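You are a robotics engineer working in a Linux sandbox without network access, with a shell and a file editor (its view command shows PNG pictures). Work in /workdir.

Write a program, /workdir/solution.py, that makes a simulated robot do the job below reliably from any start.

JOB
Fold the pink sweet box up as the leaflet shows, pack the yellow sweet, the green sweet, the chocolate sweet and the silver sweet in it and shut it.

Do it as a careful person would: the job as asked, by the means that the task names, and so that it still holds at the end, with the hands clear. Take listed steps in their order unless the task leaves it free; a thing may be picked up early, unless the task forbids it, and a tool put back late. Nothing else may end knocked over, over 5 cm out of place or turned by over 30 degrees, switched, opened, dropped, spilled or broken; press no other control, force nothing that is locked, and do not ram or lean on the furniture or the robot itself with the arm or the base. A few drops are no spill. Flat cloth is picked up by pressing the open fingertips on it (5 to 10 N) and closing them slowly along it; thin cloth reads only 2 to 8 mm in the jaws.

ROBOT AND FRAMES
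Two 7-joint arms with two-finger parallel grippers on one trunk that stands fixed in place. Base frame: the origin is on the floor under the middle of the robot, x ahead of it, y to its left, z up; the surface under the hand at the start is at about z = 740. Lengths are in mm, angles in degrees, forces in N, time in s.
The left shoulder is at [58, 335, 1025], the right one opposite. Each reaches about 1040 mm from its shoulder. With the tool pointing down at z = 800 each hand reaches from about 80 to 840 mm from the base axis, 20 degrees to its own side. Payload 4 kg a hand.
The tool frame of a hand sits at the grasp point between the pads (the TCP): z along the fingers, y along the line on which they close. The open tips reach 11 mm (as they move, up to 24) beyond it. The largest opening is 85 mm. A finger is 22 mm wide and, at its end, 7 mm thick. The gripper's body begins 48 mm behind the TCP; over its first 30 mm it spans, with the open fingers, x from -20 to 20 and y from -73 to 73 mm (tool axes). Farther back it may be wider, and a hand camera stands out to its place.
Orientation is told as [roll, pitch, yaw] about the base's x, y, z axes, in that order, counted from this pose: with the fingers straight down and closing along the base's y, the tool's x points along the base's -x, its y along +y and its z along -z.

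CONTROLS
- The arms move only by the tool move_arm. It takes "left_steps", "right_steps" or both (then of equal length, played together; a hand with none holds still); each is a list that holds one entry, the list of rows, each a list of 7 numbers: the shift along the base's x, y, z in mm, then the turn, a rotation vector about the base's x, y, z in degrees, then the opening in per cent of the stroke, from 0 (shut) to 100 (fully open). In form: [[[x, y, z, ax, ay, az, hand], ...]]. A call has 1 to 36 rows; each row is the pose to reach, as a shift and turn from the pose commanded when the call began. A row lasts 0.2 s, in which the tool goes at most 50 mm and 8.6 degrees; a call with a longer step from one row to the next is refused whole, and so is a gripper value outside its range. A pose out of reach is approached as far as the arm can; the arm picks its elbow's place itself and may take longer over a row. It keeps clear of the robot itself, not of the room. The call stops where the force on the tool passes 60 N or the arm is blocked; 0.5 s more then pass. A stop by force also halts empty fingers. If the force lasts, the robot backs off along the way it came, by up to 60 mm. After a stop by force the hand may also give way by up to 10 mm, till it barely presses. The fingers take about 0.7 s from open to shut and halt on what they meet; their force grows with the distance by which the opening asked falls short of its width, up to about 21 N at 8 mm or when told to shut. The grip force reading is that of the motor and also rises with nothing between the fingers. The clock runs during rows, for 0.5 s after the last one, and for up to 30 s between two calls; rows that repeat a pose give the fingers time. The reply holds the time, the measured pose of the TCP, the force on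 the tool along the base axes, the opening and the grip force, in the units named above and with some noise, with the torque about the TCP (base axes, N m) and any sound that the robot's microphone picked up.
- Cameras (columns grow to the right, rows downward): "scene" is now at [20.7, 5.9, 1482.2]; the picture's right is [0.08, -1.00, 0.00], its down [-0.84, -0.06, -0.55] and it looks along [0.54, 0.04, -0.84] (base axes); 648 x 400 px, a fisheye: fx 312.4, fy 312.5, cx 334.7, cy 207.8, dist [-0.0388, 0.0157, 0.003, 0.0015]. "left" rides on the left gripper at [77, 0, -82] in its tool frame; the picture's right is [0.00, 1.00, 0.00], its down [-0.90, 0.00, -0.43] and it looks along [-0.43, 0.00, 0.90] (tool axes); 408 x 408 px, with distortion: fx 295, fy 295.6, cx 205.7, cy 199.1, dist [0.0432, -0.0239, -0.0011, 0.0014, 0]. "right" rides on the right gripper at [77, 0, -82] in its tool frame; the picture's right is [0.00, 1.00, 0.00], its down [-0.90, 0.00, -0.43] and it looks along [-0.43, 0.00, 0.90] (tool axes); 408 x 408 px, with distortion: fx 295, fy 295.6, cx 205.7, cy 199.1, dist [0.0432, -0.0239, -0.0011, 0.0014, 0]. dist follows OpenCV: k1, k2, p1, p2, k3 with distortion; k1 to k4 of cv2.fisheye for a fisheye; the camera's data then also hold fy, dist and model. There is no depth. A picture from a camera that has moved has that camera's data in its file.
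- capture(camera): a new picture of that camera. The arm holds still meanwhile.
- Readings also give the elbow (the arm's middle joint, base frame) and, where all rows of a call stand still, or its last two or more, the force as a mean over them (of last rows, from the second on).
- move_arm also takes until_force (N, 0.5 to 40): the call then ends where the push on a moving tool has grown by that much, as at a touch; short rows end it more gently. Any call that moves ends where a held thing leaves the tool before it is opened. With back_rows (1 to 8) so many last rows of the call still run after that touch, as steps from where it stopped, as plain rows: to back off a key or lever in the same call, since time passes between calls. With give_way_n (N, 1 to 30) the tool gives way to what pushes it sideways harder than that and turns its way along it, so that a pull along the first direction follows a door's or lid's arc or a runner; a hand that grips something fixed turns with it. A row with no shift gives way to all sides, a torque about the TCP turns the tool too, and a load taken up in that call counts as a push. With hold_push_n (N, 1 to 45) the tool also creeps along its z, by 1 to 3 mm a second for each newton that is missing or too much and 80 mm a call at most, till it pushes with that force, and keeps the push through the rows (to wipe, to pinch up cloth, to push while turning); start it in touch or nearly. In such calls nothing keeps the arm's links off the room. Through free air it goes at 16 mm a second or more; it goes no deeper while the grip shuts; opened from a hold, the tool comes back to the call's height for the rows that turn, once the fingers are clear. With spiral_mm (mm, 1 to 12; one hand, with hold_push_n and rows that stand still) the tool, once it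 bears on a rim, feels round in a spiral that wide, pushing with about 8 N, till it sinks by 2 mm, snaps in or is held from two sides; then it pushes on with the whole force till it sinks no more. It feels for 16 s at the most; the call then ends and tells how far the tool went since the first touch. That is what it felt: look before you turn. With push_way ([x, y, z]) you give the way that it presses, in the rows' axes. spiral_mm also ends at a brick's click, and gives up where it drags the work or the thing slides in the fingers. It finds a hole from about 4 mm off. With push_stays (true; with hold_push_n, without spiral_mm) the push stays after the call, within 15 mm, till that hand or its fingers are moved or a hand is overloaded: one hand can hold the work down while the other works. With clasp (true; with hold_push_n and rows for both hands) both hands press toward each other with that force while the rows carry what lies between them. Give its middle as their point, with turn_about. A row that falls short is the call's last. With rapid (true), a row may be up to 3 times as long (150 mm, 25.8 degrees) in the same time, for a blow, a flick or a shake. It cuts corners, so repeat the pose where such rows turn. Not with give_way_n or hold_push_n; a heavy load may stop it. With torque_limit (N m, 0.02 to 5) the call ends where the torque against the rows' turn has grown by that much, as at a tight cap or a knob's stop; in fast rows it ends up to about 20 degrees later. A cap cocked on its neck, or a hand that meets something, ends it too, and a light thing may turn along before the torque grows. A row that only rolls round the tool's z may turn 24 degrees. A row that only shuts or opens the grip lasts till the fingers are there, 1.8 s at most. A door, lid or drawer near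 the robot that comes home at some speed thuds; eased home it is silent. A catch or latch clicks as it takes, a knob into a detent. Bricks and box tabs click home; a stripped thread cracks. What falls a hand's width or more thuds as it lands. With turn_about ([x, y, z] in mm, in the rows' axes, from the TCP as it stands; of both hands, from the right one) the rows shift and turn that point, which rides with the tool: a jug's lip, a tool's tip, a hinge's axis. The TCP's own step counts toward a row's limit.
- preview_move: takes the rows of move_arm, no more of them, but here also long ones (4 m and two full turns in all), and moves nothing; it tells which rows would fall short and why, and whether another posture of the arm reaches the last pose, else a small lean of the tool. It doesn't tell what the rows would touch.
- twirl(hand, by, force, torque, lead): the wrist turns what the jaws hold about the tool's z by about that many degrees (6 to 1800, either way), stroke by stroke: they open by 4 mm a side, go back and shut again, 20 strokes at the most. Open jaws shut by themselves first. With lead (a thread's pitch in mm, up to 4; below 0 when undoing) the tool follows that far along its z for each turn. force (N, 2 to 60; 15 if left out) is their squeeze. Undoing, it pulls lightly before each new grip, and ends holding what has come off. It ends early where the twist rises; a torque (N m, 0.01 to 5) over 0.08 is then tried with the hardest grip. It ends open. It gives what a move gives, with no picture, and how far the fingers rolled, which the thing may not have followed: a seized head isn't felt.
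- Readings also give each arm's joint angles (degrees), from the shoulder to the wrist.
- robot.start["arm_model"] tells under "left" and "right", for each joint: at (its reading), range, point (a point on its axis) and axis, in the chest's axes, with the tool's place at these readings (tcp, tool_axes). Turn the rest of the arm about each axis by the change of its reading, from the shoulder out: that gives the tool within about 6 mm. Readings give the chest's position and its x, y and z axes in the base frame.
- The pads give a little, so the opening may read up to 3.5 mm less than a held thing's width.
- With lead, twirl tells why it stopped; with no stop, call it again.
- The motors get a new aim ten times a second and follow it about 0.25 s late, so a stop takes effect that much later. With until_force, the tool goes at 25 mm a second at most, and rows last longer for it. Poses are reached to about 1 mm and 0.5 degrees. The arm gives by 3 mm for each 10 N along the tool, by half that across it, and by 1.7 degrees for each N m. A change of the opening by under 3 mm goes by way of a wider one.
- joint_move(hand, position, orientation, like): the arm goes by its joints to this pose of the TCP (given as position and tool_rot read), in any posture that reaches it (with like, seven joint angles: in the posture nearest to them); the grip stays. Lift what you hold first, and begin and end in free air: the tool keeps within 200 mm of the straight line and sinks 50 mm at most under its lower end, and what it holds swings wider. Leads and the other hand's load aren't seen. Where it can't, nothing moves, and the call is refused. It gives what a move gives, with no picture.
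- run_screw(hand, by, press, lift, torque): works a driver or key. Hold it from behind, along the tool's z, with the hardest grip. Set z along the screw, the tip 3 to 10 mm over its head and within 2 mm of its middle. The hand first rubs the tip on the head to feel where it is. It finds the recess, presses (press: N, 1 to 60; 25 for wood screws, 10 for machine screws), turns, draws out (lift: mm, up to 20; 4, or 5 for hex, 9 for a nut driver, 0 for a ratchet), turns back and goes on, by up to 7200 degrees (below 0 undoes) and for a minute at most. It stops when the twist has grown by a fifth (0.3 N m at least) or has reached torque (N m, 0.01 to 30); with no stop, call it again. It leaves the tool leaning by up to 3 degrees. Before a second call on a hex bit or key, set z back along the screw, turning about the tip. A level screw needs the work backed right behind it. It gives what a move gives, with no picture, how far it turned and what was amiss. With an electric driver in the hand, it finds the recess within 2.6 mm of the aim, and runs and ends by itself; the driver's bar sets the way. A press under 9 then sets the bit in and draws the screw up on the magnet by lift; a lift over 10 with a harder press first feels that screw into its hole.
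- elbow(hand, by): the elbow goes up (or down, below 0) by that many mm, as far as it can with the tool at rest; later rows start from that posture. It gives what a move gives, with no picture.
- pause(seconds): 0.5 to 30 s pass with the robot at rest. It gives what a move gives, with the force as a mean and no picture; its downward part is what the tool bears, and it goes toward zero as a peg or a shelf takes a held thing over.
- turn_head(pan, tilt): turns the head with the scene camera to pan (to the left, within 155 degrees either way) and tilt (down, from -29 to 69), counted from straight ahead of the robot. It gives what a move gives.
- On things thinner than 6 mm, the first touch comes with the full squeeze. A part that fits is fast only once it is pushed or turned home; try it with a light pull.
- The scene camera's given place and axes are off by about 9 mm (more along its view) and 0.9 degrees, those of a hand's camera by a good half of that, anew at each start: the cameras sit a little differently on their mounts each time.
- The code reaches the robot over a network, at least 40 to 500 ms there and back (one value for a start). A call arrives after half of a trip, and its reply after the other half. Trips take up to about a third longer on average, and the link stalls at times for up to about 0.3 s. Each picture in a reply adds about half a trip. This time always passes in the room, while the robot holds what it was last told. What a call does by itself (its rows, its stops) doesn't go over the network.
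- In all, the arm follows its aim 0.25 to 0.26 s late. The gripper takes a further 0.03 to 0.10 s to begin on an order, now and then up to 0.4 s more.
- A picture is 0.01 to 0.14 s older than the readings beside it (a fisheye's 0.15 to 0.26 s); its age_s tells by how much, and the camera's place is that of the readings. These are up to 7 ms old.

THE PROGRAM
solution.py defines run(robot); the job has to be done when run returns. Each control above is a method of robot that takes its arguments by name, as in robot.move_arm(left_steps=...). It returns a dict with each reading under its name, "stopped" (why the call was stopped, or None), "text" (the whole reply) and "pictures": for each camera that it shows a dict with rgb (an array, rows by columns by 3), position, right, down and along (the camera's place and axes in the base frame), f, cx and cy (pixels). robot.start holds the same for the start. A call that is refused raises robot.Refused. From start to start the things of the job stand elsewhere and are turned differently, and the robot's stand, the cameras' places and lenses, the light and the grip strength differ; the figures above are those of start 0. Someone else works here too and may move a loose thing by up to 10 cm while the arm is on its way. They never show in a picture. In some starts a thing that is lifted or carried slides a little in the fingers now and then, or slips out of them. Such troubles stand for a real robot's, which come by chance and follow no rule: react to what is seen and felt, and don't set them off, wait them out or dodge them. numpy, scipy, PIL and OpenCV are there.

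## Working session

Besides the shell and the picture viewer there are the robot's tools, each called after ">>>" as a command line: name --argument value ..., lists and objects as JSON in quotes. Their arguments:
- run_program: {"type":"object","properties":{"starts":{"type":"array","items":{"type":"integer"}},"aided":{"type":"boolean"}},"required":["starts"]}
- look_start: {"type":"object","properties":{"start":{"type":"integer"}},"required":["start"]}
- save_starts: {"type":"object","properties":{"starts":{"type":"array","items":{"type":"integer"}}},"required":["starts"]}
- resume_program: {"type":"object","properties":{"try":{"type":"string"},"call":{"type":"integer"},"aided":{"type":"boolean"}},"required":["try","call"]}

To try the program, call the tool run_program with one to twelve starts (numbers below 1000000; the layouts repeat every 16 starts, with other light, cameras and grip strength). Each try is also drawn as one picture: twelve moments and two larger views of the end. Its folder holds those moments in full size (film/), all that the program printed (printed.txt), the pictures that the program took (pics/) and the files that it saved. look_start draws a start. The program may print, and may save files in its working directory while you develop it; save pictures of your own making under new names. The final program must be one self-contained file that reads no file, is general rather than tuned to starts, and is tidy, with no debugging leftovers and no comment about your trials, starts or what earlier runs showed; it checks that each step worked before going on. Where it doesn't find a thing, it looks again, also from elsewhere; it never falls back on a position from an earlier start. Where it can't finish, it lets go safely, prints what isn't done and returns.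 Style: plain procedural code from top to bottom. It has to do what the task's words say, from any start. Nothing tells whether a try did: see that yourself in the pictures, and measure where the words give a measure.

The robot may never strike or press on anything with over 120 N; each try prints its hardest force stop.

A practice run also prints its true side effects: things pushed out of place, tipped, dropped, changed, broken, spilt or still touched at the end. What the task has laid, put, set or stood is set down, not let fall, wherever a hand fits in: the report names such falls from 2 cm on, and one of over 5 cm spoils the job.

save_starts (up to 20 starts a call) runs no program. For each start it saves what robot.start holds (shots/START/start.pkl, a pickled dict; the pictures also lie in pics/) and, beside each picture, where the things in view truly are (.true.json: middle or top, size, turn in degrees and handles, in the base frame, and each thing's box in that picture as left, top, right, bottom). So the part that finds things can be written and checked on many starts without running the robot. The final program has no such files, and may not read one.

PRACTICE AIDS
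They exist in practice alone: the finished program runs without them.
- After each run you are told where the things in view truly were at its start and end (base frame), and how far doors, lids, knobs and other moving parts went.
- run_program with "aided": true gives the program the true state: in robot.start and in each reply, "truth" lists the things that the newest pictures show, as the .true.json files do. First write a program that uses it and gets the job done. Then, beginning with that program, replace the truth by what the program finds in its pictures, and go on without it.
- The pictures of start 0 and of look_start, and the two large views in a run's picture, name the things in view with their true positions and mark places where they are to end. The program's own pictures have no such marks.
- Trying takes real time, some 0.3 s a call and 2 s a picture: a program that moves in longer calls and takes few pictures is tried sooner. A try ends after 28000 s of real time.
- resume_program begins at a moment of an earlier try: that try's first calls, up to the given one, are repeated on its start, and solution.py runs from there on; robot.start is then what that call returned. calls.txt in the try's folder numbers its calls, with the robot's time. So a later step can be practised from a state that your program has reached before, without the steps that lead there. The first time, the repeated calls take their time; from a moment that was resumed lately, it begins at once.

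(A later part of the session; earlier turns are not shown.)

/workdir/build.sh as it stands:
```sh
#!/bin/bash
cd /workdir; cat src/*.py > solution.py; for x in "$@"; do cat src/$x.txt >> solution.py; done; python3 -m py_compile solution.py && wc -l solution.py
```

>>> run_program --starts '[16,17,18,19,20,21,22,23]'

```text
start 16: the program ran to its end; ended at 614 s after 339 calls; force stops 0; side effects: none; picture: runs/081_start16/film.png
truly, at the start (base frame, mm): pink sweet box middle [600.0, -114.0, 741.0], turned 172.0 degrees; yellow sweet middle [495.0, 190.0, 753.0], turned 151.0 degrees; pink sweet box inside top [600.0, -115.0, 743.0], turned 172.0 degrees; green sweet middle [431.0, 226.0, 753.0], turned 151.0 degrees; chocolate sweet middle [459.0, 125.0, 753.0], turned 151.0 degrees; silver sweet middle [395.0, 162.0, 752.0], turned 151.0 degrees; pink sweet box right back ear middle [470.0, -197.0, 741.0], turned to 0.0 degrees (shut 90.0, open 0.0); pink sweet box right side middle [484.0, -97.0, 741.0], turned to 0.0 degrees (shut 90.0, open 0.0); sweets tray middle [445.0, 176.0, 746.0], turned 151.0 degrees; pink sweet box right lid wing middle [465.0, -298.0, 741.0], turned to 0.0 degrees (shut 90.0, open 0.0); pink sweet box back wall middle [585.0, -215.0, 741.0], turned to -0.0 degrees (shut 90.0, open 0.0); pink sweet box right front ear middle [500.0, 5.0, 741.0], turned to -0.0 degrees (shut 90.0, open 0.0); pink sweet box lid middle [571.0, -311.0, 741.0], turned to 0.0 degrees (shut 90.0, open 0.0); pink sweet box front wall middle [615.0, -13.0, 741.0], turned to -0.0 degrees (shut 90.0, open 0.0); pink sweet box lid flap middle [558.0, -402.0, 741.0], turned to 0.0 degrees (shut 90.0, open 0.0); pink sweet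 box wall top middle [620.0, 16.0, 741.0], turned to -0.0 degrees (shut 90.0, open 0.0)
truly, at the end (base frame, mm): pink sweet box wall top middle [498.0, -69.0, 792.0], turned to 92.6 degrees (shut 90.0, open 0.0); pink sweet box front wall middle [498.0, -65.0, 767.0], turned to 89.5 degrees (shut 90.0, open 0.0); pink sweet box inner wall middle [498.0, -72.0, 767.0], turned to 86.7 degrees (shut 90.0, open 0.0); pink sweet box lid flap middle [498.0, -77.0, 767.0], turned to 85.3 degrees (shut 90.0, open 0.0); pink sweet box lid middle [498.0, -149.0, 790.0], turned to 94.3 degrees (shut 90.0, open 0.0); pink sweet box right lid wing middle [411.0, -147.0, 770.0], turned to 89.6 degrees (shut 90.0, open 0.0); pink sweet box left lid wing middle [584.0, -147.0, 770.0], turned to 93.0 degrees (shut 90.0, open 0.0); pink sweet box right side middle [406.0, -142.0, 767.0], turned to 89.6 degrees (shut 90.0, open 0.0); pink sweet box left side middle [590.0, -142.0, 767.0], turned to 89.6 degrees (shut 90.0, open 0.0); pink sweet box back wall middle [498.0, -220.0, 767.0], turned to 87.6 degrees (shut 90.0, open 0.0); sweets tray middle [445.0, 176.0, 746.0], turned 151.0 degrees
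truly, parts that move: pink sweet box right back ear turns from 90 (shut) to 0 (open) degrees: 0 at the start, -78.9 to 153.7 on the way, 89.4 at the end; pink sweet box right side turns from 90 (shut) to 0 (open) degrees: 0 at the start, 0 to 161.3 on the way, 89.6 at the end; pink sweet box right lid wing turns from 90 (shut) to 0 (open) degrees: 0 at the start, 0 to 172 on the way, 89.6 at the end; pink sweet box back wall turns from 90 (shut) to 0 (open) degrees: -0 at the start, -0.2 to 90.5 on the way, 87.6 at the end; pink sweet box right front ear turns from 90 (shut) to 0 (open) degrees: -0 at the start, -78.9 to 147.9 on the way, 89.6 at the end; pink sweet box lid turns from 90 (shut) to 0 (open) degrees: 0 at the start, -0.3 to 94.3 on the way, 94.3 at the end; pink sweet box front wall turns from 90 (shut) to 0 (open) degrees: -0 at the start, -0 to 90.5 on the way, 89.5 at the end; pink sweet box lid flap turns from 90 (shut) to 0 (open) degrees: 0 at the start, 0 to 100.1 on the way, 85.3 at the end
The box is folded, packed and shut.

start 17: the program ran to its end; ended at 681 s after 349 calls; force stops 0; side effects: none; picture: runs/081_start17/film.png
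truly, at the start (base frame, mm): pink sweet box middle [585.0, -123.0, 741.0], turned -170.0 degrees; yellow sweet middle [586.0, 249.0, 753.0], turned 132.0 degrees; pink sweet box inside top [586.0, -124.0, 743.0], turned -170.0 degrees; green sweet middle [536.0, 304.0, 753.0], turned 132.0 degrees; chocolate sweet middle [531.0, 200.0, 753.0], turned 132.0 degrees; silver sweet middle [481.0, 255.0, 752.0], turned 132.0 degrees; pink sweet box right side middle [470.0, -143.0, 741.0], turned to 0.0 degrees (shut 90.0, open 0.0); pink sweet box right back ear middle [487.0, -243.0, 741.0], turned to 0.0 degrees (shut 90.0, open 0.0); pink sweet box back wall middle [603.0, -224.0, 741.0], turned to -0.0 degrees (shut 90.0, open 0.0); sweets tray middle [533.0, 252.0, 746.0], turned 132.0 degrees; pink sweet box right front ear middle [453.0, -42.0, 741.0], turned to -0.0 degrees (shut 90.0, open 0.0); pink sweet box front wall middle [568.0, -22.0, 741.0], turned to -0.0 degrees (shut 90.0, open 0.0); pink sweet box right lid wing middle [515.0, -340.0, 741.0], turned to 0.0 degrees (shut 90.0, open 0.0); pink sweet box lid middle [619.0, -319.0, 741.0], turned to 0.0 degrees (shut 90.0, open 0.0); pink sweet box wall top middle [563.0, 6.0, 741.0], turned to -0.0 degrees (shut 90.0, open 0.0); pink sweet box left side middle [701.0, -103.0, 741.0], turned to 0.0 degrees (shut 90.0, open 0.0)
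truly, at the end (base frame, mm): pink sweet box middle [508.0, -79.0, 741.0], turned 179.0 degrees; pink sweet box wall top middle [509.0, -5.0, 792.0], turned to 91.1 degrees (shut 90.0, open 0.0); pink sweet box front wall middle [510.0, -2.0, 767.0], turned to 89.4 degrees (shut 90.0, open 0.0); pink sweet box inner wall middle [509.0, -9.0, 767.0], turned to 88.2 degrees (shut 90.0, open 0.0); pink sweet box lid flap middle [509.0, -14.0, 768.0], turned to 86.0 degrees (shut 90.0, open 0.0); pink sweet box lid middle [508.0, -86.0, 791.0], turned to 93.6 degrees (shut 90.0, open 0.0); pink sweet box right lid wing middle [421.0, -82.0, 771.0], turned to 89.6 degrees (shut 90.0, open 0.0); pink sweet box left lid wing middle [594.0, -85.0, 771.0], turned to 93.6 degrees (shut 90.0, open 0.0); pink sweet box right side middle [417.0, -77.0, 767.0], turned to 89.5 degrees (shut 90.0, open 0.0); pink sweet box left side middle [600.0, -80.0, 767.0], turned to 89.6 degrees (shut 90.0, open 0.0); pink sweet box back wall middle [507.0, -156.0, 767.0], turned to 87.6 degrees (shut 90.0, open 0.0); sweets tray middle [533.0, 252.0, 746.0], turned 132.0 degrees; sweet box leaflet middle [889.0, -87.0, 873.0], turned -75.0 degrees
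truly, parts that move: pink sweet box right side turns from 90 (shut) to 0 (open) degrees: 0 at the start, 0 to 161.3 on the way, 89.5 at the end; pink sweet box right back ear turns from 90 (shut) to 0 (open) degrees: 0 at the start, -78.9 to 156.9 on the way, 89.4 at the end; pink sweet box back wall turns from 90 (shut) to 0 (open) degrees: -0 at the start, -0.2 to 90.5 on the way, 87.6 at the end; pink sweet box right front ear turns from 90 (shut) to 0 (open) degrees: -0 at the start, -78.9 to 145.6 on the way, 89.6 at the end; pink sweet box front wall turns from 90 (shut) to 0 (open) degrees: -0 at the start, -0 to 90.5 on the way, 89.4 at the end; pink sweet box right lid wing turns from 90 (shut) to 0 (open) degrees: 0 at the start, 0 to 172 on the way, 89.6 at the end; pink sweet box lid turns from 90 (shut) to 0 (open) degrees: 0 at the start, -1.8 to 93.7 on the way, 93.6 at the end; pink sweet box wall top turns from 90 (shut) to 0 (open) degrees: -0 at the start, -0 to 134.6 on the way, 91.1 at the end
The box is folded, packed and shut.

start 18: the program ran to its end; ended at 636 s after 351 calls; force stops 0; side effects: none; picture: runs/081_start18/film.png
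truly, at the start (base frame, mm): pink sweet box middle [414.0, -88.0, 741.0], turned 173.0 degrees; yellow sweet middle [387.0, 239.0, 753.0], turned -99.0 degrees; pink sweet box inside top [414.0, -90.0, 743.0], turned 173.0 degrees; green sweet middle [375.0, 166.0, 753.0], turned -99.0 degrees; chocolate sweet middle [460.0, 227.0, 753.0], turned -99.0 degrees; silver sweet middle [448.0, 154.0, 752.0], turned -99.0 degrees; pink sweet box left back ear middle [518.0, -204.0, 741.0], turned to 0.0 degrees (shut 90.0, open 0.0); pink sweet box left side middle [531.0, -103.0, 741.0], turned to 0.0 degrees (shut 90.0, open 0.0); pink sweet box back wall middle [402.0, -190.0, 741.0], turned to -0.0 degrees (shut 90.0, open 0.0); pink sweet box left lid wing middle [495.0, -302.0, 741.0], turned to 0.0 degrees (shut 90.0, open 0.0); pink sweet box lid middle [390.0, -286.0, 741.0], turned to 0.0 degrees (shut 90.0, open 0.0); pink sweet box left front ear middle [543.0, -1.0, 741.0], turned to -0.0 degrees (shut 90.0, open 0.0); pink sweet box front wall middle [427.0, 13.0, 741.0], turned to -0.0 degrees (shut 90.0, open 0.0); sweet box leaflet middle [805.0, -139.0, 873.0], turned -83.0 degrees; sweets tray middle [417.0, 197.0, 746.0], turned -99.0 degrees; pink sweet box right back ear middle [286.0, -174.0, 741.0], turned to 0.0 degrees (shut 90.0, open 0.0)
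truly, at the end (base frame, mm): pink sweet box wall top middle [451.0, -77.0, 793.0], turned to 89.4 degrees (shut 90.0, open 0.0); pink sweet box front wall middle [451.0, -73.0, 767.0], turned to 89.5 degrees (shut 90.0, open 0.0); pink sweet box inner wall middle [451.0, -80.0, 767.0], turned to 91.0 degrees (shut 90.0, open 0.0); pink sweet box lid flap middle [451.0, -85.0, 766.0], turned to 83.8 degrees (shut 90.0, open 0.0); pink sweet box lid middle [450.0, -157.0, 790.0], turned to 94.7 degrees (shut 90.0, open 0.0); pink sweet box right lid wing middle [362.0, -153.0, 770.0], turned to 88.8 degrees (shut 90.0, open 0.0); pink sweet box right side middle [358.0, -149.0, 767.0], turned to 89.6 degrees (shut 90.0, open 0.0); pink sweet box left lid wing middle [536.0, -156.0, 770.0], turned to 93.0 degrees (shut 90.0, open 0.0); pink sweet box left side middle [541.0, -152.0, 767.0], turned to 89.6 degrees (shut 90.0, open 0.0); pink sweet box back wall middle [448.0, -228.0, 767.0], turned to 87.7 degrees (shut 90.0, open 0.0); sweets tray middle [417.0, 197.0, 746.0], turned -99.0 degrees; sweet box leaflet middle [805.0, -139.0, 873.0], turned -83.0 degrees
truly, parts that move: pink sweet box left back ear turns from 90 (shut) to 0 (open) degrees: 0 at the start, -78.9 to 151.3 on the way, 89.5 at the end; pink sweet box left side turns from 90 (shut) to 0 (open) degrees: 0 at the start, 0 to 161.6 on the way, 89.6 at the end; pink sweet box back wall turns from 90 (shut) to 0 (open) degrees: -0 at the start, -0.2 to 90.5 on the way, 87.7 at the end; pink sweet box left lid wing turns from 90 (shut) to 0 (open) degrees: 0 at the start, 0 to 172 on the way, 93 at the end; pink sweet box lid turns from 90 (shut) to 0 (open) degrees: 0 at the start, -0.3 to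 94.7 on the way, 94.7 at the end; pink sweet box left front ear turns from 90 (shut) to 0 (open) degrees: -0 at the start, -78.8 to 149.7 on the way, 89.6 at the end; pink sweet box front wall turns from 90 (shut) to 0 (open) degrees: -0 at the start, -0 to 90.5 on the way, 89.5 at the end; pink sweet box right back ear turns from 90 (shut) to 0 (open) degrees: 0 at the start, -78.8 to 155.1 on the way, 89.5 at the end
The box is folded, packed and shut.

start 19: the program ran to its end; ended at 647 s after 353 calls; force stops 0; side effects: none; picture: runs/081_start19/film.png
truly, at the start (base frame, mm): pink sweet box middle [504.0, -205.0, 741.0], turned 177.0 degrees; yellow sweet middle [373.0, 139.0, 753.0], turned -19.0 degrees; pink sweet box inside top [504.0, -207.0, 743.0], turned 177.0 degrees; green sweet middle [443.0, 115.0, 753.0], turned -19.0 degrees; chocolate sweet middle [397.0, 209.0, 753.0], turned -19.0 degrees; silver sweet middle [467.0, 185.0, 752.0], turned -19.0 degrees; sweets tray middle [420.0, 162.0, 746.0], turned -19.0 degrees; pink sweet box back wall middle [499.0, -307.0, 741.0], turned to -0.0 degrees (shut 90.0, open 0.0); pink sweet box right side middle [387.0, -199.0, 741.0], turned to 0.0 degrees (shut 90.0, open 0.0); pink sweet box front wall middle [510.0, -103.0, 741.0], turned to -0.0 degrees (shut 90.0, open 0.0); pink sweet box left side middle [621.0, -211.0, 741.0], turned to 0.0 degrees (shut 90.0, open 0.0); pink sweet box right back ear middle [382.0, -301.0, 741.0], turned to 0.0 degrees (shut 90.0, open 0.0); pink sweet box wall top middle [511.0, -74.0, 741.0], turned to -0.0 degrees (shut 90.0, open 0.0); pink sweet box left back ear middle [616.0, -313.0, 741.0], turned to 0.0 degrees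 (shut 90.0, open 0.0); pink sweet box right front ear middle [393.0, -97.0, 741.0], turned to -0.0 degrees (shut 90.0, open 0.0); pink sweet box left front ear middle [626.0, -109.0, 741.0], turned to -0.0 degrees (shut 90.0, open 0.0)
truly, at the end (base frame, mm): pink sweet box wall top middle [427.0, -93.0, 792.0], turned to 90.8 degrees (shut 90.0, open 0.0); pink sweet box front wall middle [427.0, -90.0, 767.0], turned to 89.5 degrees (shut 90.0, open 0.0); pink sweet box inner wall middle [427.0, -96.0, 767.0], turned to 89.4 degrees (shut 90.0, open 0.0); pink sweet box lid flap middle [427.0, -101.0, 767.0], turned to 84.4 degrees (shut 90.0, open 0.0); pink sweet box lid middle [427.0, -173.0, 790.0], turned to 94.2 degrees (shut 90.0, open 0.0); pink sweet box right lid wing middle [339.0, -171.0, 771.0], turned to 89.4 degrees (shut 90.0, open 0.0); pink sweet box left lid wing middle [513.0, -171.0, 771.0], turned to 93.2 degrees (shut 90.0, open 0.0); pink sweet box right side middle [335.0, -166.0, 767.0], turned to 89.6 degrees (shut 90.0, open 0.0); pink sweet box left side middle [518.0, -167.0, 767.0], turned to 89.6 degrees (shut 90.0, open 0.0); pink sweet box back wall middle [427.0, -244.0, 767.0], turned to 87.6 degrees (shut 90.0, open 0.0); sweets tray middle [420.0, 162.0, 746.0], turned -19.0 degrees; sweet box leaflet middle [780.0, -183.0, 873.0], turned -103.0 degrees
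truly, parts that move: pink sweet box back wall turns from 90 (shut) to 0 (open) degrees: -0 at the start, -0.2 to 90.5 on the way, 87.6 at the end; pink sweet box right side turns from 90 (shut) to 0 (open) degrees: 0 at the start, 0 to 161.3 on the way, 89.6 at the end; pink sweet box front wall turns from 90 (shut) to 0 (open) degrees: -0 at the start, -0 to 90.5 on the way, 89.5 at the end; pink sweet box left side turns from 90 (shut) to 0 (open) degrees: 0 at the start, 0 to 161.6 on the way, 89.6 at the end; pink sweet box right back ear turns from 90 (shut) to 0 (open) degrees: 0 at the start, -78.9 to 152.7 on the way, 89.4 at the end; pink sweet box wall top turns from 90 (shut) to 0 (open) degrees: -0 at the start, -0 to 134.2 on the way, 90.8 at the end; pink sweet box left back ear turns from 90 (shut) to 0 (open) degrees: 0 at the start, -78.8 to 153.9 on the way, 89.4 at the end; pink sweet box right front ear turns from 90 (shut) to 0 (open) degrees: -0 at the start, -78.9 to 148 on the way, 89.6 at the end
The box is folded, packed and shut.

start 20: the program ran to its end; ended at 727 s after 339 calls; force stops 0; side effects: none; picture: runs/081_start20/film.png
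truly, at the start (base frame, mm): pink sweet box middle [434.0, -175.0, 741.0], turned -171.0 degrees; yellow sweet middle [447.0, 248.0, 753.0], turned 160.0 degrees; pink sweet box inside top [434.0, -177.0, 743.0], turned -171.0 degrees; green sweet middle [378.0, 273.0, 753.0], turned 160.0 degrees; chocolate sweet middle [422.0, 178.0, 753.0], turned 160.0 degrees; silver sweet middle [352.0, 204.0, 752.0], turned 160.0 degrees; sweets tray middle [400.0, 226.0, 746.0], turned 160.0 degrees; pink sweet box front wall middle [417.0, -74.0, 741.0], turned to -0.0 degrees (shut 90.0, open 0.0); pink sweet box back wall middle [451.0, -276.0, 741.0], turned to -0.0 degrees (shut 90.0, open 0.0); pink sweet box right side middle [319.0, -194.0, 741.0], turned to 0.0 degrees (shut 90.0, open 0.0); pink sweet box wall top middle [413.0, -46.0, 741.0], turned to -0.0 degrees (shut 90.0, open 0.0); pink sweet box left side middle [550.0, -156.0, 741.0], turned to 0.0 degrees (shut 90.0, open 0.0); pink sweet box right front ear middle [302.0, -93.0, 741.0], turned to -0.0 degrees (shut 90.0, open 0.0); pink sweet box inner wall middle [408.0, -18.0, 741.0], turned to -0.0 degrees (shut 90.0, open 0.0); pink sweet box left front ear middle [533.0, -55.0, 741.0], turned to -0.0 degrees (shut 90.0, open 0.0); pink sweet box right back ear middle [335.0, -295.0, 741.0], turned to 0.0 degrees (shut 90.0, open 0.0)
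truly, at the end (base frame, mm): pink sweet box middle [422.0, -155.0, 741.0], turned 180.0 degrees; pink sweet box wall top middle [422.0, -81.0, 792.0], turned to 90.9 degrees (shut 90.0, open 0.0); pink sweet box front wall middle [422.0, -78.0, 767.0], turned to 89.4 degrees (shut 90.0, open 0.0); pink sweet box inner wall middle [422.0, -85.0, 767.0], turned to 88.3 degrees (shut 90.0, open 0.0); pink sweet box lid flap middle [422.0, -90.0, 767.0], turned to 85.8 degrees (shut 90.0, open 0.0); pink sweet box lid middle [422.0, -162.0, 790.0], turned to 94.0 degrees (shut 90.0, open 0.0); pink sweet box right lid wing middle [335.0, -159.0, 771.0], turned to 89.7 degrees (shut 90.0, open 0.0); pink sweet box left lid wing middle [508.0, -160.0, 771.0], turned to 93.8 degrees (shut 90.0, open 0.0); pink sweet box right side middle [330.0, -154.0, 767.0], turned to 89.5 degrees (shut 90.0, open 0.0); pink sweet box left side middle [514.0, -155.0, 767.0], turned to 89.5 degrees (shut 90.0, open 0.0); pink sweet box back wall middle [422.0, -233.0, 767.0], turned to 87.6 degrees (shut 90.0, open 0.0); sweets tray middle [400.0, 226.0, 746.0], turned 160.0 degrees; sweet box leaflet middle [738.0, -190.0, 873.0], turned -86.0 degrees
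truly, parts that move: pink sweet box front wall turns from 90 (shut) to 0 (open) degrees: -0 at the start, -0 to 90.5 on the way, 89.4 at the end; pink sweet box back wall turns from 90 (shut) to 0 (open) degrees: -0 at the start, -0.2 to 90.5 on the way, 87.6 at the end; pink sweet box right side turns from 90 (shut) to 0 (open) degrees: 0 at the start, 0 to 161.2 on the way, 89.5 at the end; pink sweet box wall top turns from 90 (shut) to 0 (open) degrees: -0 at the start, -0 to 135.7 on the way, 90.9 at the end; pink sweet box left side turns from 90 (shut) to 0 (open) degrees: 0 at the start, 0 to 161.4 on the way, 89.5 at the end; pink sweet box right front ear turns from 90 (shut) to 0 (open) degrees: -0 at the start, -78.7 to 146.7 on the way, 89.6 at the end; pink sweet box inner wall turns from 90 (shut) to 0 (open) degrees: -0 at the start, -0 to 109.4 on the way, 88.3 at the end; pink sweet box left front ear turns from 90 (shut) to 0 (open) degrees: -0 at the start, -78.9 to 148 on the way, 89.6 at the end
The box is folded, packed and shut.

start 21: the program ran to its end; ended at 600 s after 339 calls; force stops 0; side effects: none; picture: runs/081_start21/film.png
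truly, at the start (base frame, mm): pink sweet box middle [442.0, -206.0, 741.0], turned 158.0 degrees; yellow sweet middle [398.0, 160.0, 753.0], turned 84.0 degrees; pink sweet box inside top [442.0, -207.0, 743.0], turned 158.0 degrees; green sweet middle [406.0, 233.0, 753.0], turned 84.0 degrees; chocolate sweet middle [324.0, 168.0, 753.0], turned 84.0 degrees; silver sweet middle [332.0, 241.0, 752.0], turned 84.0 degrees; pink sweet box front wall middle [481.0, -111.0, 741.0], turned to -0.0 degrees (shut 90.0, open 0.0); pink sweet box wall top middle [492.0, -84.0, 741.0], turned to -0.0 degrees (shut 90.0, open 0.0); pink sweet box left front ear middle [589.0, -156.0, 741.0], turned to -0.0 degrees (shut 90.0, open 0.0); pink sweet box inner wall middle [503.0, -58.0, 741.0], turned to -0.0 degrees (shut 90.0, open 0.0); pink sweet box left side middle [551.0, -250.0, 741.0], turned to 0.0 degrees (shut 90.0, open 0.0); sweet box leaflet middle [755.0, -208.0, 873.0], turned -74.0 degrees; pink sweet box right front ear middle [373.0, -66.0, 741.0], turned to -0.0 degrees (shut 90.0, open 0.0); pink sweet box right side middle [334.0, -161.0, 741.0], turned to 0.0 degrees (shut 90.0, open 0.0); pink sweet box back wall middle [403.0, -300.0, 741.0], turned to -0.0 degrees (shut 90.0, open 0.0); pink sweet box left back ear middle [511.0, -344.0, 741.0], turned to 0.0 degrees (shut 90.0, open 0.0)
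truly, at the end (base frame, mm): pink sweet box middle [418.0, -169.0, 741.0], turned -180.0 degrees; pink sweet box wall top middle [418.0, -95.0, 793.0], turned to 90.3 degrees (shut 90.0, open 0.0); pink sweet box front wall middle [418.0, -92.0, 767.0], turned to 89.5 degrees (shut 90.0, open 0.0); pink sweet box inner wall middle [418.0, -98.0, 767.0], turned to 90.2 degrees (shut 90.0, open 0.0); pink sweet box lid flap middle [418.0, -103.0, 765.0], turned to 83.5 degrees (shut 90.0, open 0.0); pink sweet box lid middle [418.0, -176.0, 789.0], turned to 94.7 degrees (shut 90.0, open 0.0); pink sweet box right lid wing middle [331.0, -174.0, 770.0], turned to 89.8 degrees (shut 90.0, open 0.0); pink sweet box right side middle [327.0, -169.0, 767.0], turned to 89.6 degrees (shut 90.0, open 0.0); pink sweet box left lid wing middle [504.0, -173.0, 770.0], turned to 93.1 degrees (shut 90.0, open 0.0); pink sweet box left side middle [510.0, -168.0, 767.0], turned to 89.6 degrees (shut 90.0, open 0.0); pink sweet box back wall middle [418.0, -246.0, 767.0], turned to 87.9 degrees (shut 90.0, open 0.0); sweets tray middle [365.0, 200.0, 746.0], turned 84.0 degrees; sweet box leaflet middle [755.0, -208.0, 873.0], turned -74.0 degrees
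truly, parts that move: pink sweet box front wall turns from 90 (shut) to 0 (open) degrees: -0 at the start, -0 to 90.5 on the way, 89.5 at the end; pink sweet box wall top turns from 90 (shut) to 0 (open) degrees: -0 at the start, -0 to 136.2 on the way, 90.3 at the end; pink sweet box left front ear turns from 90 (shut) to 0 (open) degrees: -0 at the start, -78.8 to 146.9 on the way, 89.6 at the end; pink sweet box inner wall turns from 90 (shut) to 0 (open) degrees: -0 at the start, -0 to 105.9 on the way, 90.2 at the end; pink sweet box left side turns from 90 (shut) to 0 (open) degrees: 0 at the start, 0 to 161.5 on the way, 89.6 at the end; pink sweet box right front ear turns from 90 (shut) to 0 (open) degrees: -0 at the start, -78.9 to 150.7 on the way, 89.6 at the end; pink sweet box right side turns from 90 (shut) to 0 (open) degrees: 0 at the start, 0 to 161.4 on the way, 89.6 at the end; pink sweet box back wall turns from 90 (shut) to 0 (open) degrees: -0 at the start, -0.2 to 90.5 on the way, 87.9 at the end
The box is folded, packed and shut.

start 22: the program ran to its end; ended at 670 s after 349 calls; force stops 0; side effects: none; picture: runs/081_start22/film.png
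truly, at the start (base frame, mm): pink sweet box middle [507.0, -192.0, 741.0], turned -179.0 degrees; yellow sweet middle [381.0, 327.0, 753.0], turned -46.0 degrees; pink sweet box inside top [507.0, -194.0, 743.0], turned -179.0 degrees; green sweet middle [433.0, 274.0, 753.0], turned -46.0 degrees; chocolate sweet middle [434.0, 379.0, 753.0], turned -46.0 degrees; silver sweet middle [486.0, 326.0, 752.0], turned -46.0 degrees; pink sweet box right front ear middle [389.0, -91.0, 741.0], turned to -0.0 degrees (shut 90.0, open 0.0); pink sweet box inner wall middle [505.0, -33.0, 741.0], turned to -0.0 degrees (shut 90.0, open 0.0); pink sweet box wall top middle [505.0, -61.0, 741.0], turned to -0.0 degrees (shut 90.0, open 0.0); pink sweet box front wall middle [506.0, -90.0, 741.0], turned to -0.0 degrees (shut 90.0, open 0.0); pink sweet box right side middle [390.0, -194.0, 741.0], turned to 0.0 degrees (shut 90.0, open 0.0); sweets tray middle [433.0, 327.0, 746.0], turned -46.0 degrees; pink sweet box left front ear middle [623.0, -88.0, 741.0], turned to -0.0 degrees (shut 90.0, open 0.0); pink sweet box right back ear middle [391.0, -296.0, 741.0], turned to 0.0 degrees (shut 90.0, open 0.0); pink sweet box left side middle [624.0, -191.0, 741.0], turned to 0.0 degrees (shut 90.0, open 0.0); pink sweet box back wall middle [508.0, -295.0, 741.0], turned to -0.0 degrees (shut 90.0, open 0.0)
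truly, at the end (base frame, mm): pink sweet box middle [458.0, -127.0, 741.0], turned -179.0 degrees; pink sweet box wall top middle [456.0, -53.0, 792.0], turned to 93.1 degrees (shut 90.0, open 0.0); pink sweet box lid flap middle [457.0, -61.0, 778.0], turned to 88.4 degrees (shut 90.0, open 0.0); pink sweet box front wall middle [456.0, -50.0, 767.0], turned to 89.5 degrees (shut 90.0, open 0.0); pink sweet box inner wall middle [457.0, -57.0, 767.0], turned to 87.0 degrees (shut 90.0, open 0.0); pink sweet box lid middle [458.0, -134.0, 796.0], turned to 90.0 degrees (shut 90.0, open 0.0); pink sweet box left lid wing middle [544.0, -129.0, 776.0], turned to 93.2 degrees (shut 90.0, open 0.0); pink sweet box right lid wing middle [371.0, -132.0, 776.0], turned to 90.2 degrees (shut 90.0, open 0.0); pink sweet box left side middle [550.0, -125.0, 767.0], turned to 89.6 degrees (shut 90.0, open 0.0); pink sweet box right side middle [366.0, -128.0, 767.0], turned to 89.6 degrees (shut 90.0, open 0.0); pink sweet box back wall middle [459.0, -205.0, 767.0], turned to 87.3 degrees (shut 90.0, open 0.0); sweet box leaflet middle [796.0, -154.0, 873.0], turned -102.0 degrees; sweets tray middle [431.0, 330.0, 746.0], turned -46.0 degrees; yellow baby t-shirt middle [413.0, -828.0, 771.0]; folded yellow baby t-shirt middle [620.0, -805.0, 770.0], turned -89.0 degrees; folded yellow baby t-shirt middle [628.0, -802.0, 750.0], turned -91.0 degrees
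truly, parts that move: pink sweet box right front ear turns from 90 (shut) to 0 (open) degrees: -0 at the start, -78.9 to 147.8 on the way, 89.6 at the end; pink sweet box inner wall turns from 90 (shut) to 0 (open) degrees: -0 at the start, -0 to 108.4 on the way, 87 at the end; pink sweet box wall top turns from 90 (shut) to 0 (open) degrees: -0 at the start, -0 to 139.4 on the way, 93.1 at the end; pink sweet box front wall turns from 90 (shut) to 0 (open) degrees: -0 at the start, -0 to 90.9 on the way, 89.5 at the end; pink sweet box right side turns from 90 (shut) to 0 (open) degrees: 0 at the start, 0 to 161.5 on the way, 89.6 at the end; pink sweet box left front ear turns from 90 (shut) to 0 (open) degrees: -0 at the start, -78.8 to 101.5 on the way, 89.6 at the end; pink sweet box right back ear turns from 90 (shut) to 0 (open) degrees: 0 at the start, -78.9 to 153.3 on the way, 89.4 at the end; pink sweet box left side turns from 90 (shut) to 0 (open) degrees: 0 at the start, 0 to 161.5 on the way, 89.6 at the end
The box is folded, packed and shut.

start 23: the program ran to its end; ended at 680 s after 341 calls; force stops 0; side effects: none; picture: runs/081_start23/film.png
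truly, at the start (base frame, mm): pink sweet box middle [405.0, -164.0, 741.0], turned -171.0 degrees; yellow sweet middle [500.0, 163.0, 753.0], turned 57.0 degrees; pink sweet box inside top [405.0, -166.0, 743.0], turned -171.0 degrees; green sweet middle [540.0, 225.0, 753.0], turned 57.0 degrees; chocolate sweet middle [438.0, 203.0, 753.0], turned 57.0 degrees; silver sweet middle [478.0, 265.0, 752.0], turned 57.0 degrees; sweets tray middle [489.0, 214.0, 746.0], turned 57.0 degrees; pink sweet box front wall middle [390.0, -63.0, 741.0], turned to -0.0 degrees (shut 90.0, open 0.0); pink sweet box left front ear middle [505.0, -45.0, 741.0], turned to -0.0 degrees (shut 90.0, open 0.0); pink sweet box wall top middle [385.0, -35.0, 741.0], turned to -0.0 degrees (shut 90.0, open 0.0); pink sweet box left side middle [521.0, -147.0, 741.0], turned to 0.0 degrees (shut 90.0, open 0.0); pink sweet box inner wall middle [381.0, -7.0, 741.0], turned to -0.0 degrees (shut 90.0, open 0.0); sweet box leaflet middle [676.0, -215.0, 873.0], turned -85.0 degrees; pink sweet box right front ear middle [274.0, -81.0, 741.0], turned to -0.0 degrees (shut 90.0, open 0.0); pink sweet box back wall middle [421.0, -266.0, 741.0], turned to -0.0 degrees (shut 90.0, open 0.0); pink sweet box left back ear middle [536.0, -247.0, 741.0], turned to 0.0 degrees (shut 90.0, open 0.0)
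truly, at the end (base frame, mm): pink sweet box middle [362.0, -196.0, 741.0], turned 178.0 degrees; pink sweet box wall top middle [364.0, -123.0, 792.0], turned to 91.2 degrees (shut 90.0, open 0.0); pink sweet box front wall middle [364.0, -119.0, 767.0], turned to 89.5 degrees (shut 90.0, open 0.0); pink sweet box inner wall middle [364.0, -126.0, 767.0], turned to 88.9 degrees (shut 90.0, open 0.0); pink sweet box lid flap middle [364.0, -131.0, 768.0], turned to 84.9 degrees (shut 90.0, open 0.0); pink sweet box lid middle [361.0, -203.0, 791.0], turned to 93.9 degrees (shut 90.0, open 0.0); pink sweet box right lid wing middle [274.0, -198.0, 771.0], turned to 89.7 degrees (shut 90.0, open 0.0); pink sweet box left lid wing middle [447.0, -203.0, 771.0], turned to 93.5 degrees (shut 90.0, open 0.0); pink sweet box right side middle [270.0, -193.0, 767.0], turned to 89.5 degrees (shut 90.0, open 0.0); pink sweet box left side middle [453.0, -199.0, 767.0], turned to 89.5 degrees (shut 90.0, open 0.0); pink sweet box back wall middle [359.0, -274.0, 767.0], turned to 87.6 degrees (shut 90.0, open 0.0); sweet box leaflet middle [676.0, -215.0, 873.0], turned -85.0 degrees; sweets tray middle [489.0, 214.0, 746.0], turned 57.0 degrees; folded yellow baby t-shirt middle [520.0, -855.0, 770.0], turned -89.0 degrees; folded yellow baby t-shirt middle [528.0, -852.0, 750.0], turned -91.0 degrees
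truly, parts that move: pink sweet box front wall turns from 90 (shut) to 0 (open) degrees: -0 at the start, -0 to 91.5 on the way, 89.5 at the end; pink sweet box left front ear turns from 90 (shut) to 0 (open) degrees: -0 at the start, -78.9 to 149.8 on the way, 89.6 at the end; pink sweet box wall top turns from 90 (shut) to 0 (open) degrees: -0 at the start, -0 to 134.7 on the way, 91.2 at the end; pink sweet box left side turns from 90 (shut) to 0 (open) degrees: 0 at the start, 0 to 161.5 on the way, 89.5 at the end; pink sweet box inner wall turns from 90 (shut) to 0 (open) degrees: -0 at the start, -0 to 108.1 on the way, 88.9 at the end; pink sweet box right front ear turns from 90 (shut) to 0 (open) degrees: -0 at the start, -78.8 to 151 on the way, 89.6 at the end; pink sweet box back wall turns from 90 (shut) to 0 (open) degrees: -0 at the start, -0.2 to 90.5 on the way, 87.6 at the end; pink sweet box left back ear turns from 90 (shut) to 0 (open) degrees: 0 at the start, -78.9 to 152.4 on the way, 89.4 at the end
The box is folded, packed and shut.
```

```bash
cd /workdir; ls runs/081_start22/pics | tail -14; ls runs/081_start22/film; cat > tmp/packed.py <<'E'
import sys,glob,cv2,numpy as np,os
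run=sys.argv[1]; tiles=[]
for s in sys.argv[2:]:
    fs=sorted(glob.glob(f'/workdir/runs/{run}_start{s}/pics/*.png'))
    # last left picture before the first scene/left/right triple of the lid measuring
    names=[os.path.basename(f)[:-4].split('_')[-1] for f in fs]
    i=len(fs)
    while names[i-3:i]==['scene','left','right']: i-=3
    a=cv2.imread(fs[i-1]); b=cv2.imread(fs[-2])
    t=np.hstack([cv2.resize(a,(300,300)),cv2.resize(b,(300,300))])
    cv2.putText(t,f'{s} n={(len(fs)-i)//3}',(5,20),0,0.7,(255,0,0),2); tiles.append(t)
while len(tiles)%2: tiles.append(tiles[0]*0)
cv2.imwrite('/workdir/tmp/a.png',np.vstack([np.hstack(tiles[i:i+2]) for i in range(0,len(tiles),2)]))
E
python3 tmp/packed.py 081 16 17 18 19 20 21 22 23
```

```text
351_left.json
351_left.png
355_scene.json
355_scene.png
356_left.json
356_left.png
357_right.json
357_right.png
381_scene.json
381_scene.png
382_left.json
382_left.png
383_right.json
383_right.png
00_0s.png
01_54s.png
02_90s.png
03_141s.png
04_191s.png
05_264s.png
06_346s.png
07_384s.png
08_437s.png
09_542s.png
10_610s.png
11_670s.png
```

View /workdir/tmp/a.png

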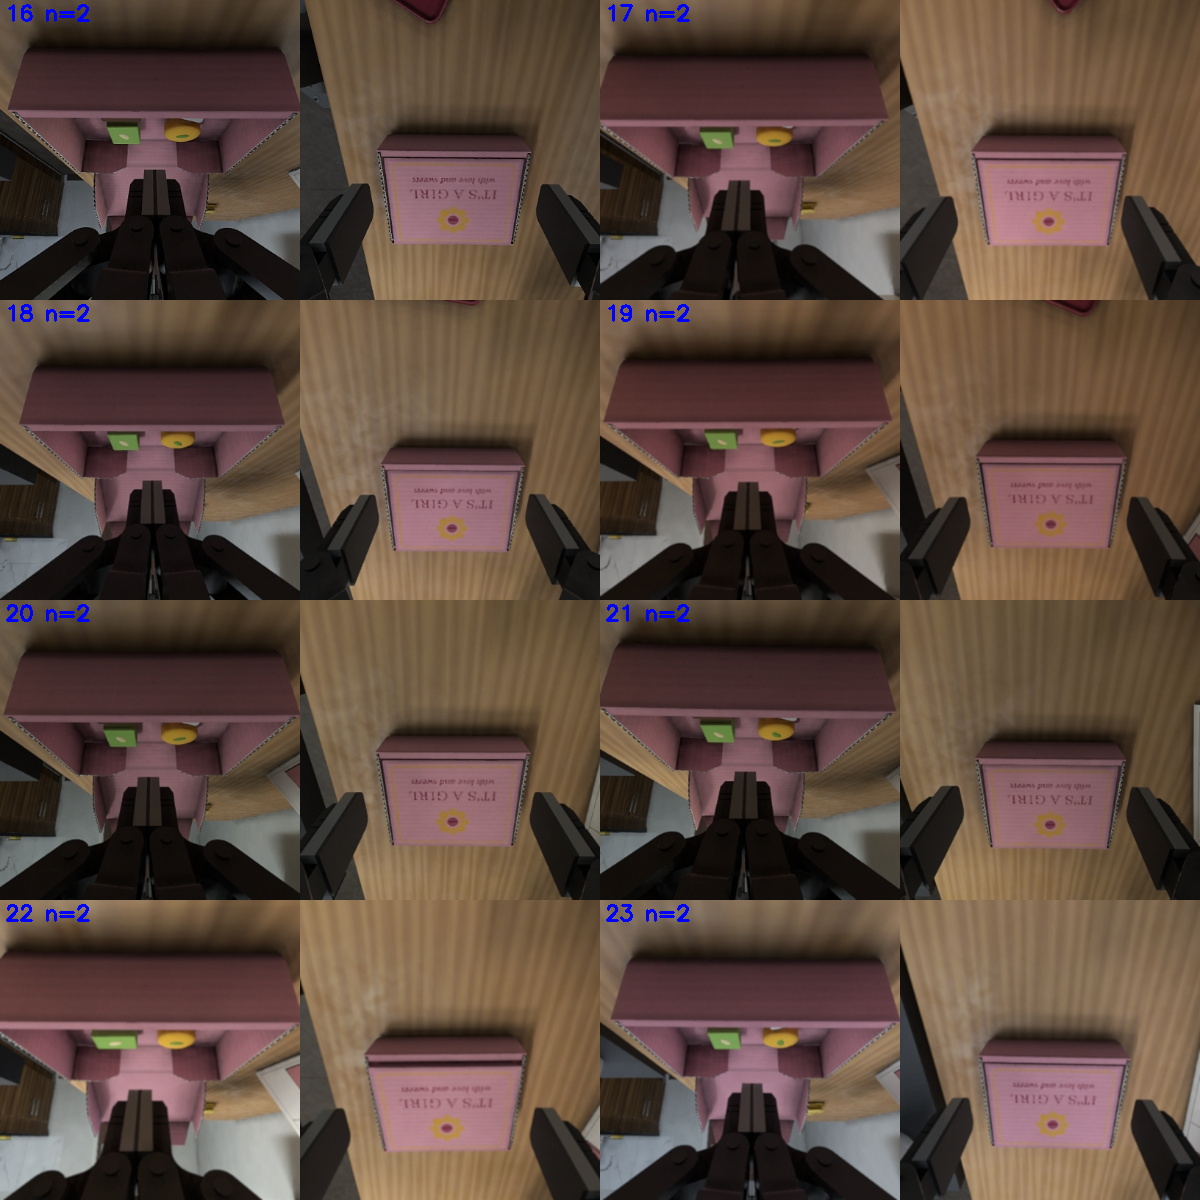

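```bash
cd /workdir && cat > tmp/packed.py <<'E'
import sys,glob,cv2,numpy as np,os
run=sys.argv[1]; tiles=[]
for s in sys.argv[2:]:
    fs=sorted(glob.glob(f'/workdir/runs/{run}_start{s}/pics/*.png'))
    names=[os.path.basename(f)[:-4].split('_')[-1] for f in fs]
    i=max(k for k in range(len(fs)) if names[k-1:k+4]==['left','left','scene','left','right'])
    a=cv2.imread(fs[i])[40:340,54:354]
    t=cv2.resize(a,(300,300))
    cv2.putText(t,f'{s} pics={len(fs)} after={len(fs)-i-1}',(5,20),0,0.6,(255,0,0),2); tiles.append(t)
while len(tiles)%4: tiles.append(tiles[0]*0)
cv2.imwrite('/workdir/tmp/a.png',np.vstack([np.hstack(tiles[i:i+4]) for i in range(0,len(tiles),4)]))
E
python3 tmp/packed.py 081 16 17 18 19 20 21 22 23
```

```text
(no output)
```

View /workdir/tmp/a.png

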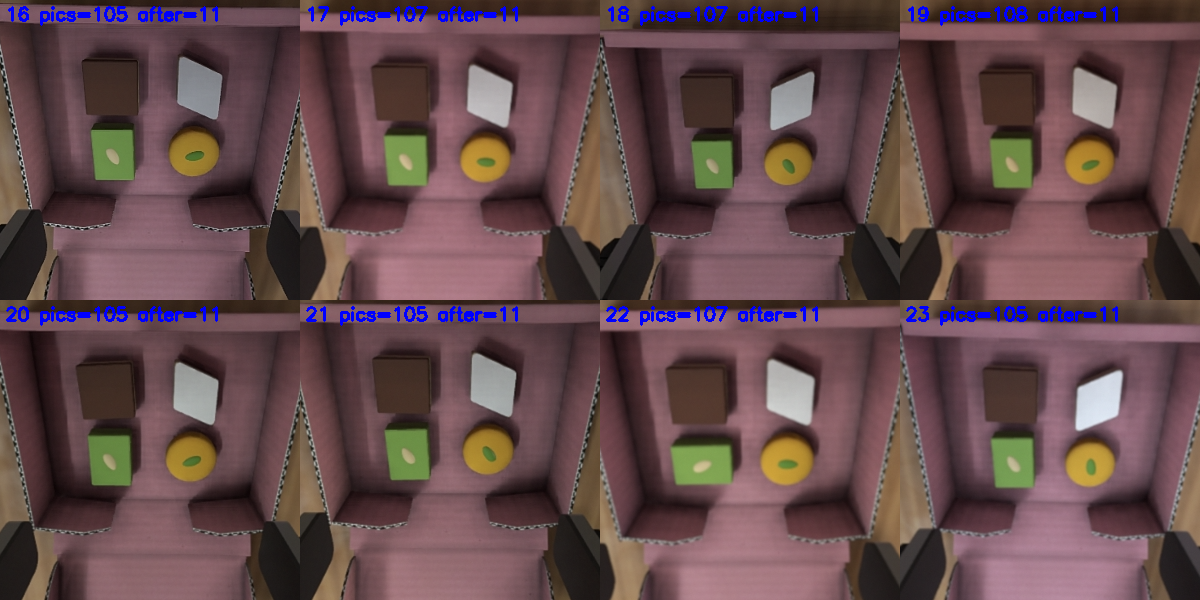

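View /workdir/runs/081_start22/film.png

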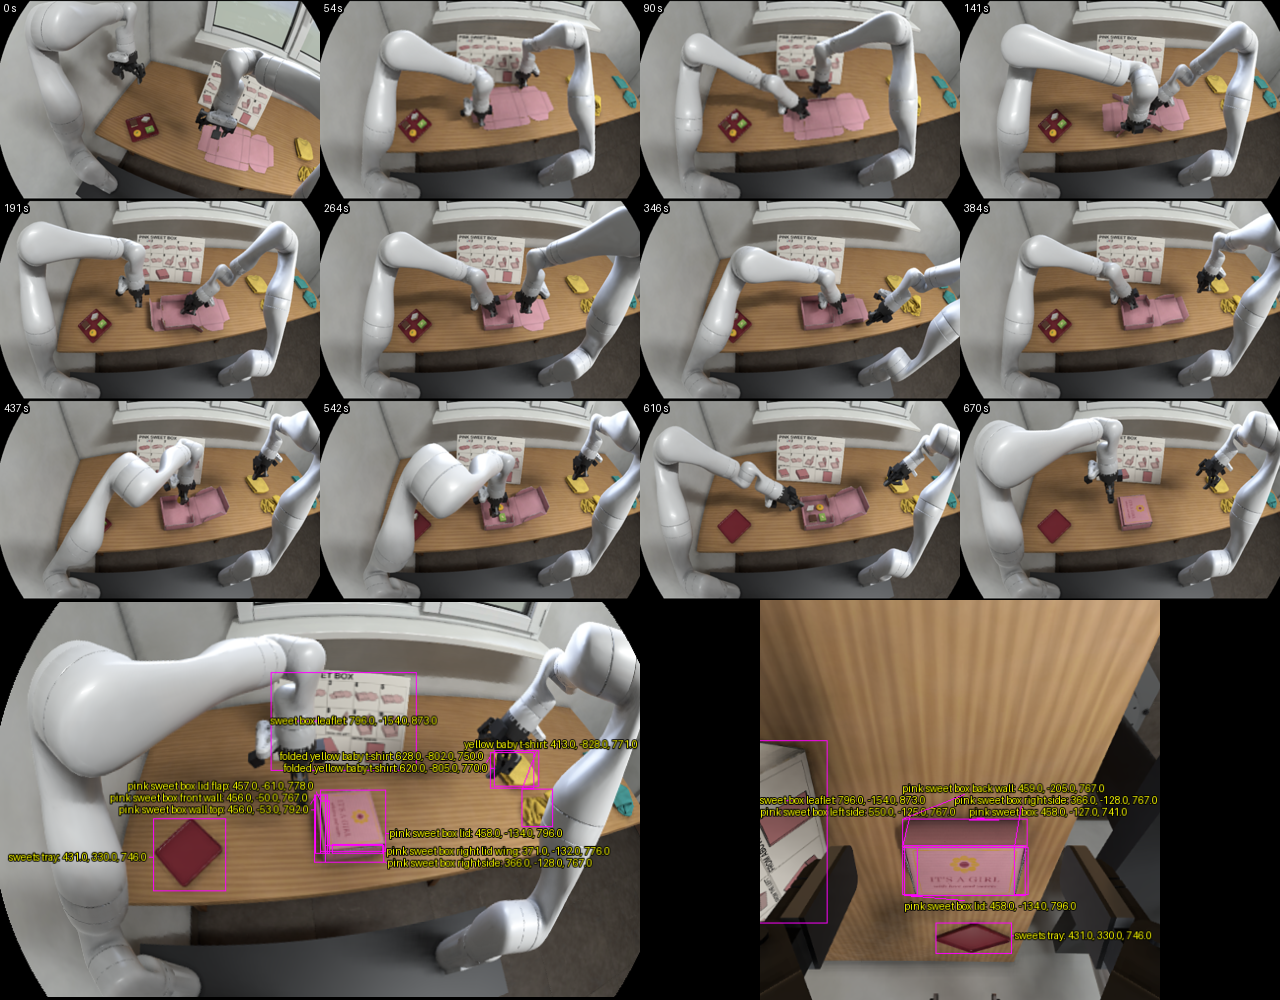

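```bash
cd /workdir && cp solution.py tmp/solution_081.py && echo "for _n in ('tuck_flap','press_lid'): _verbose(_n)" > src/x1.txt && ./build.sh debug x1
```

```text
1256 solution.py
```

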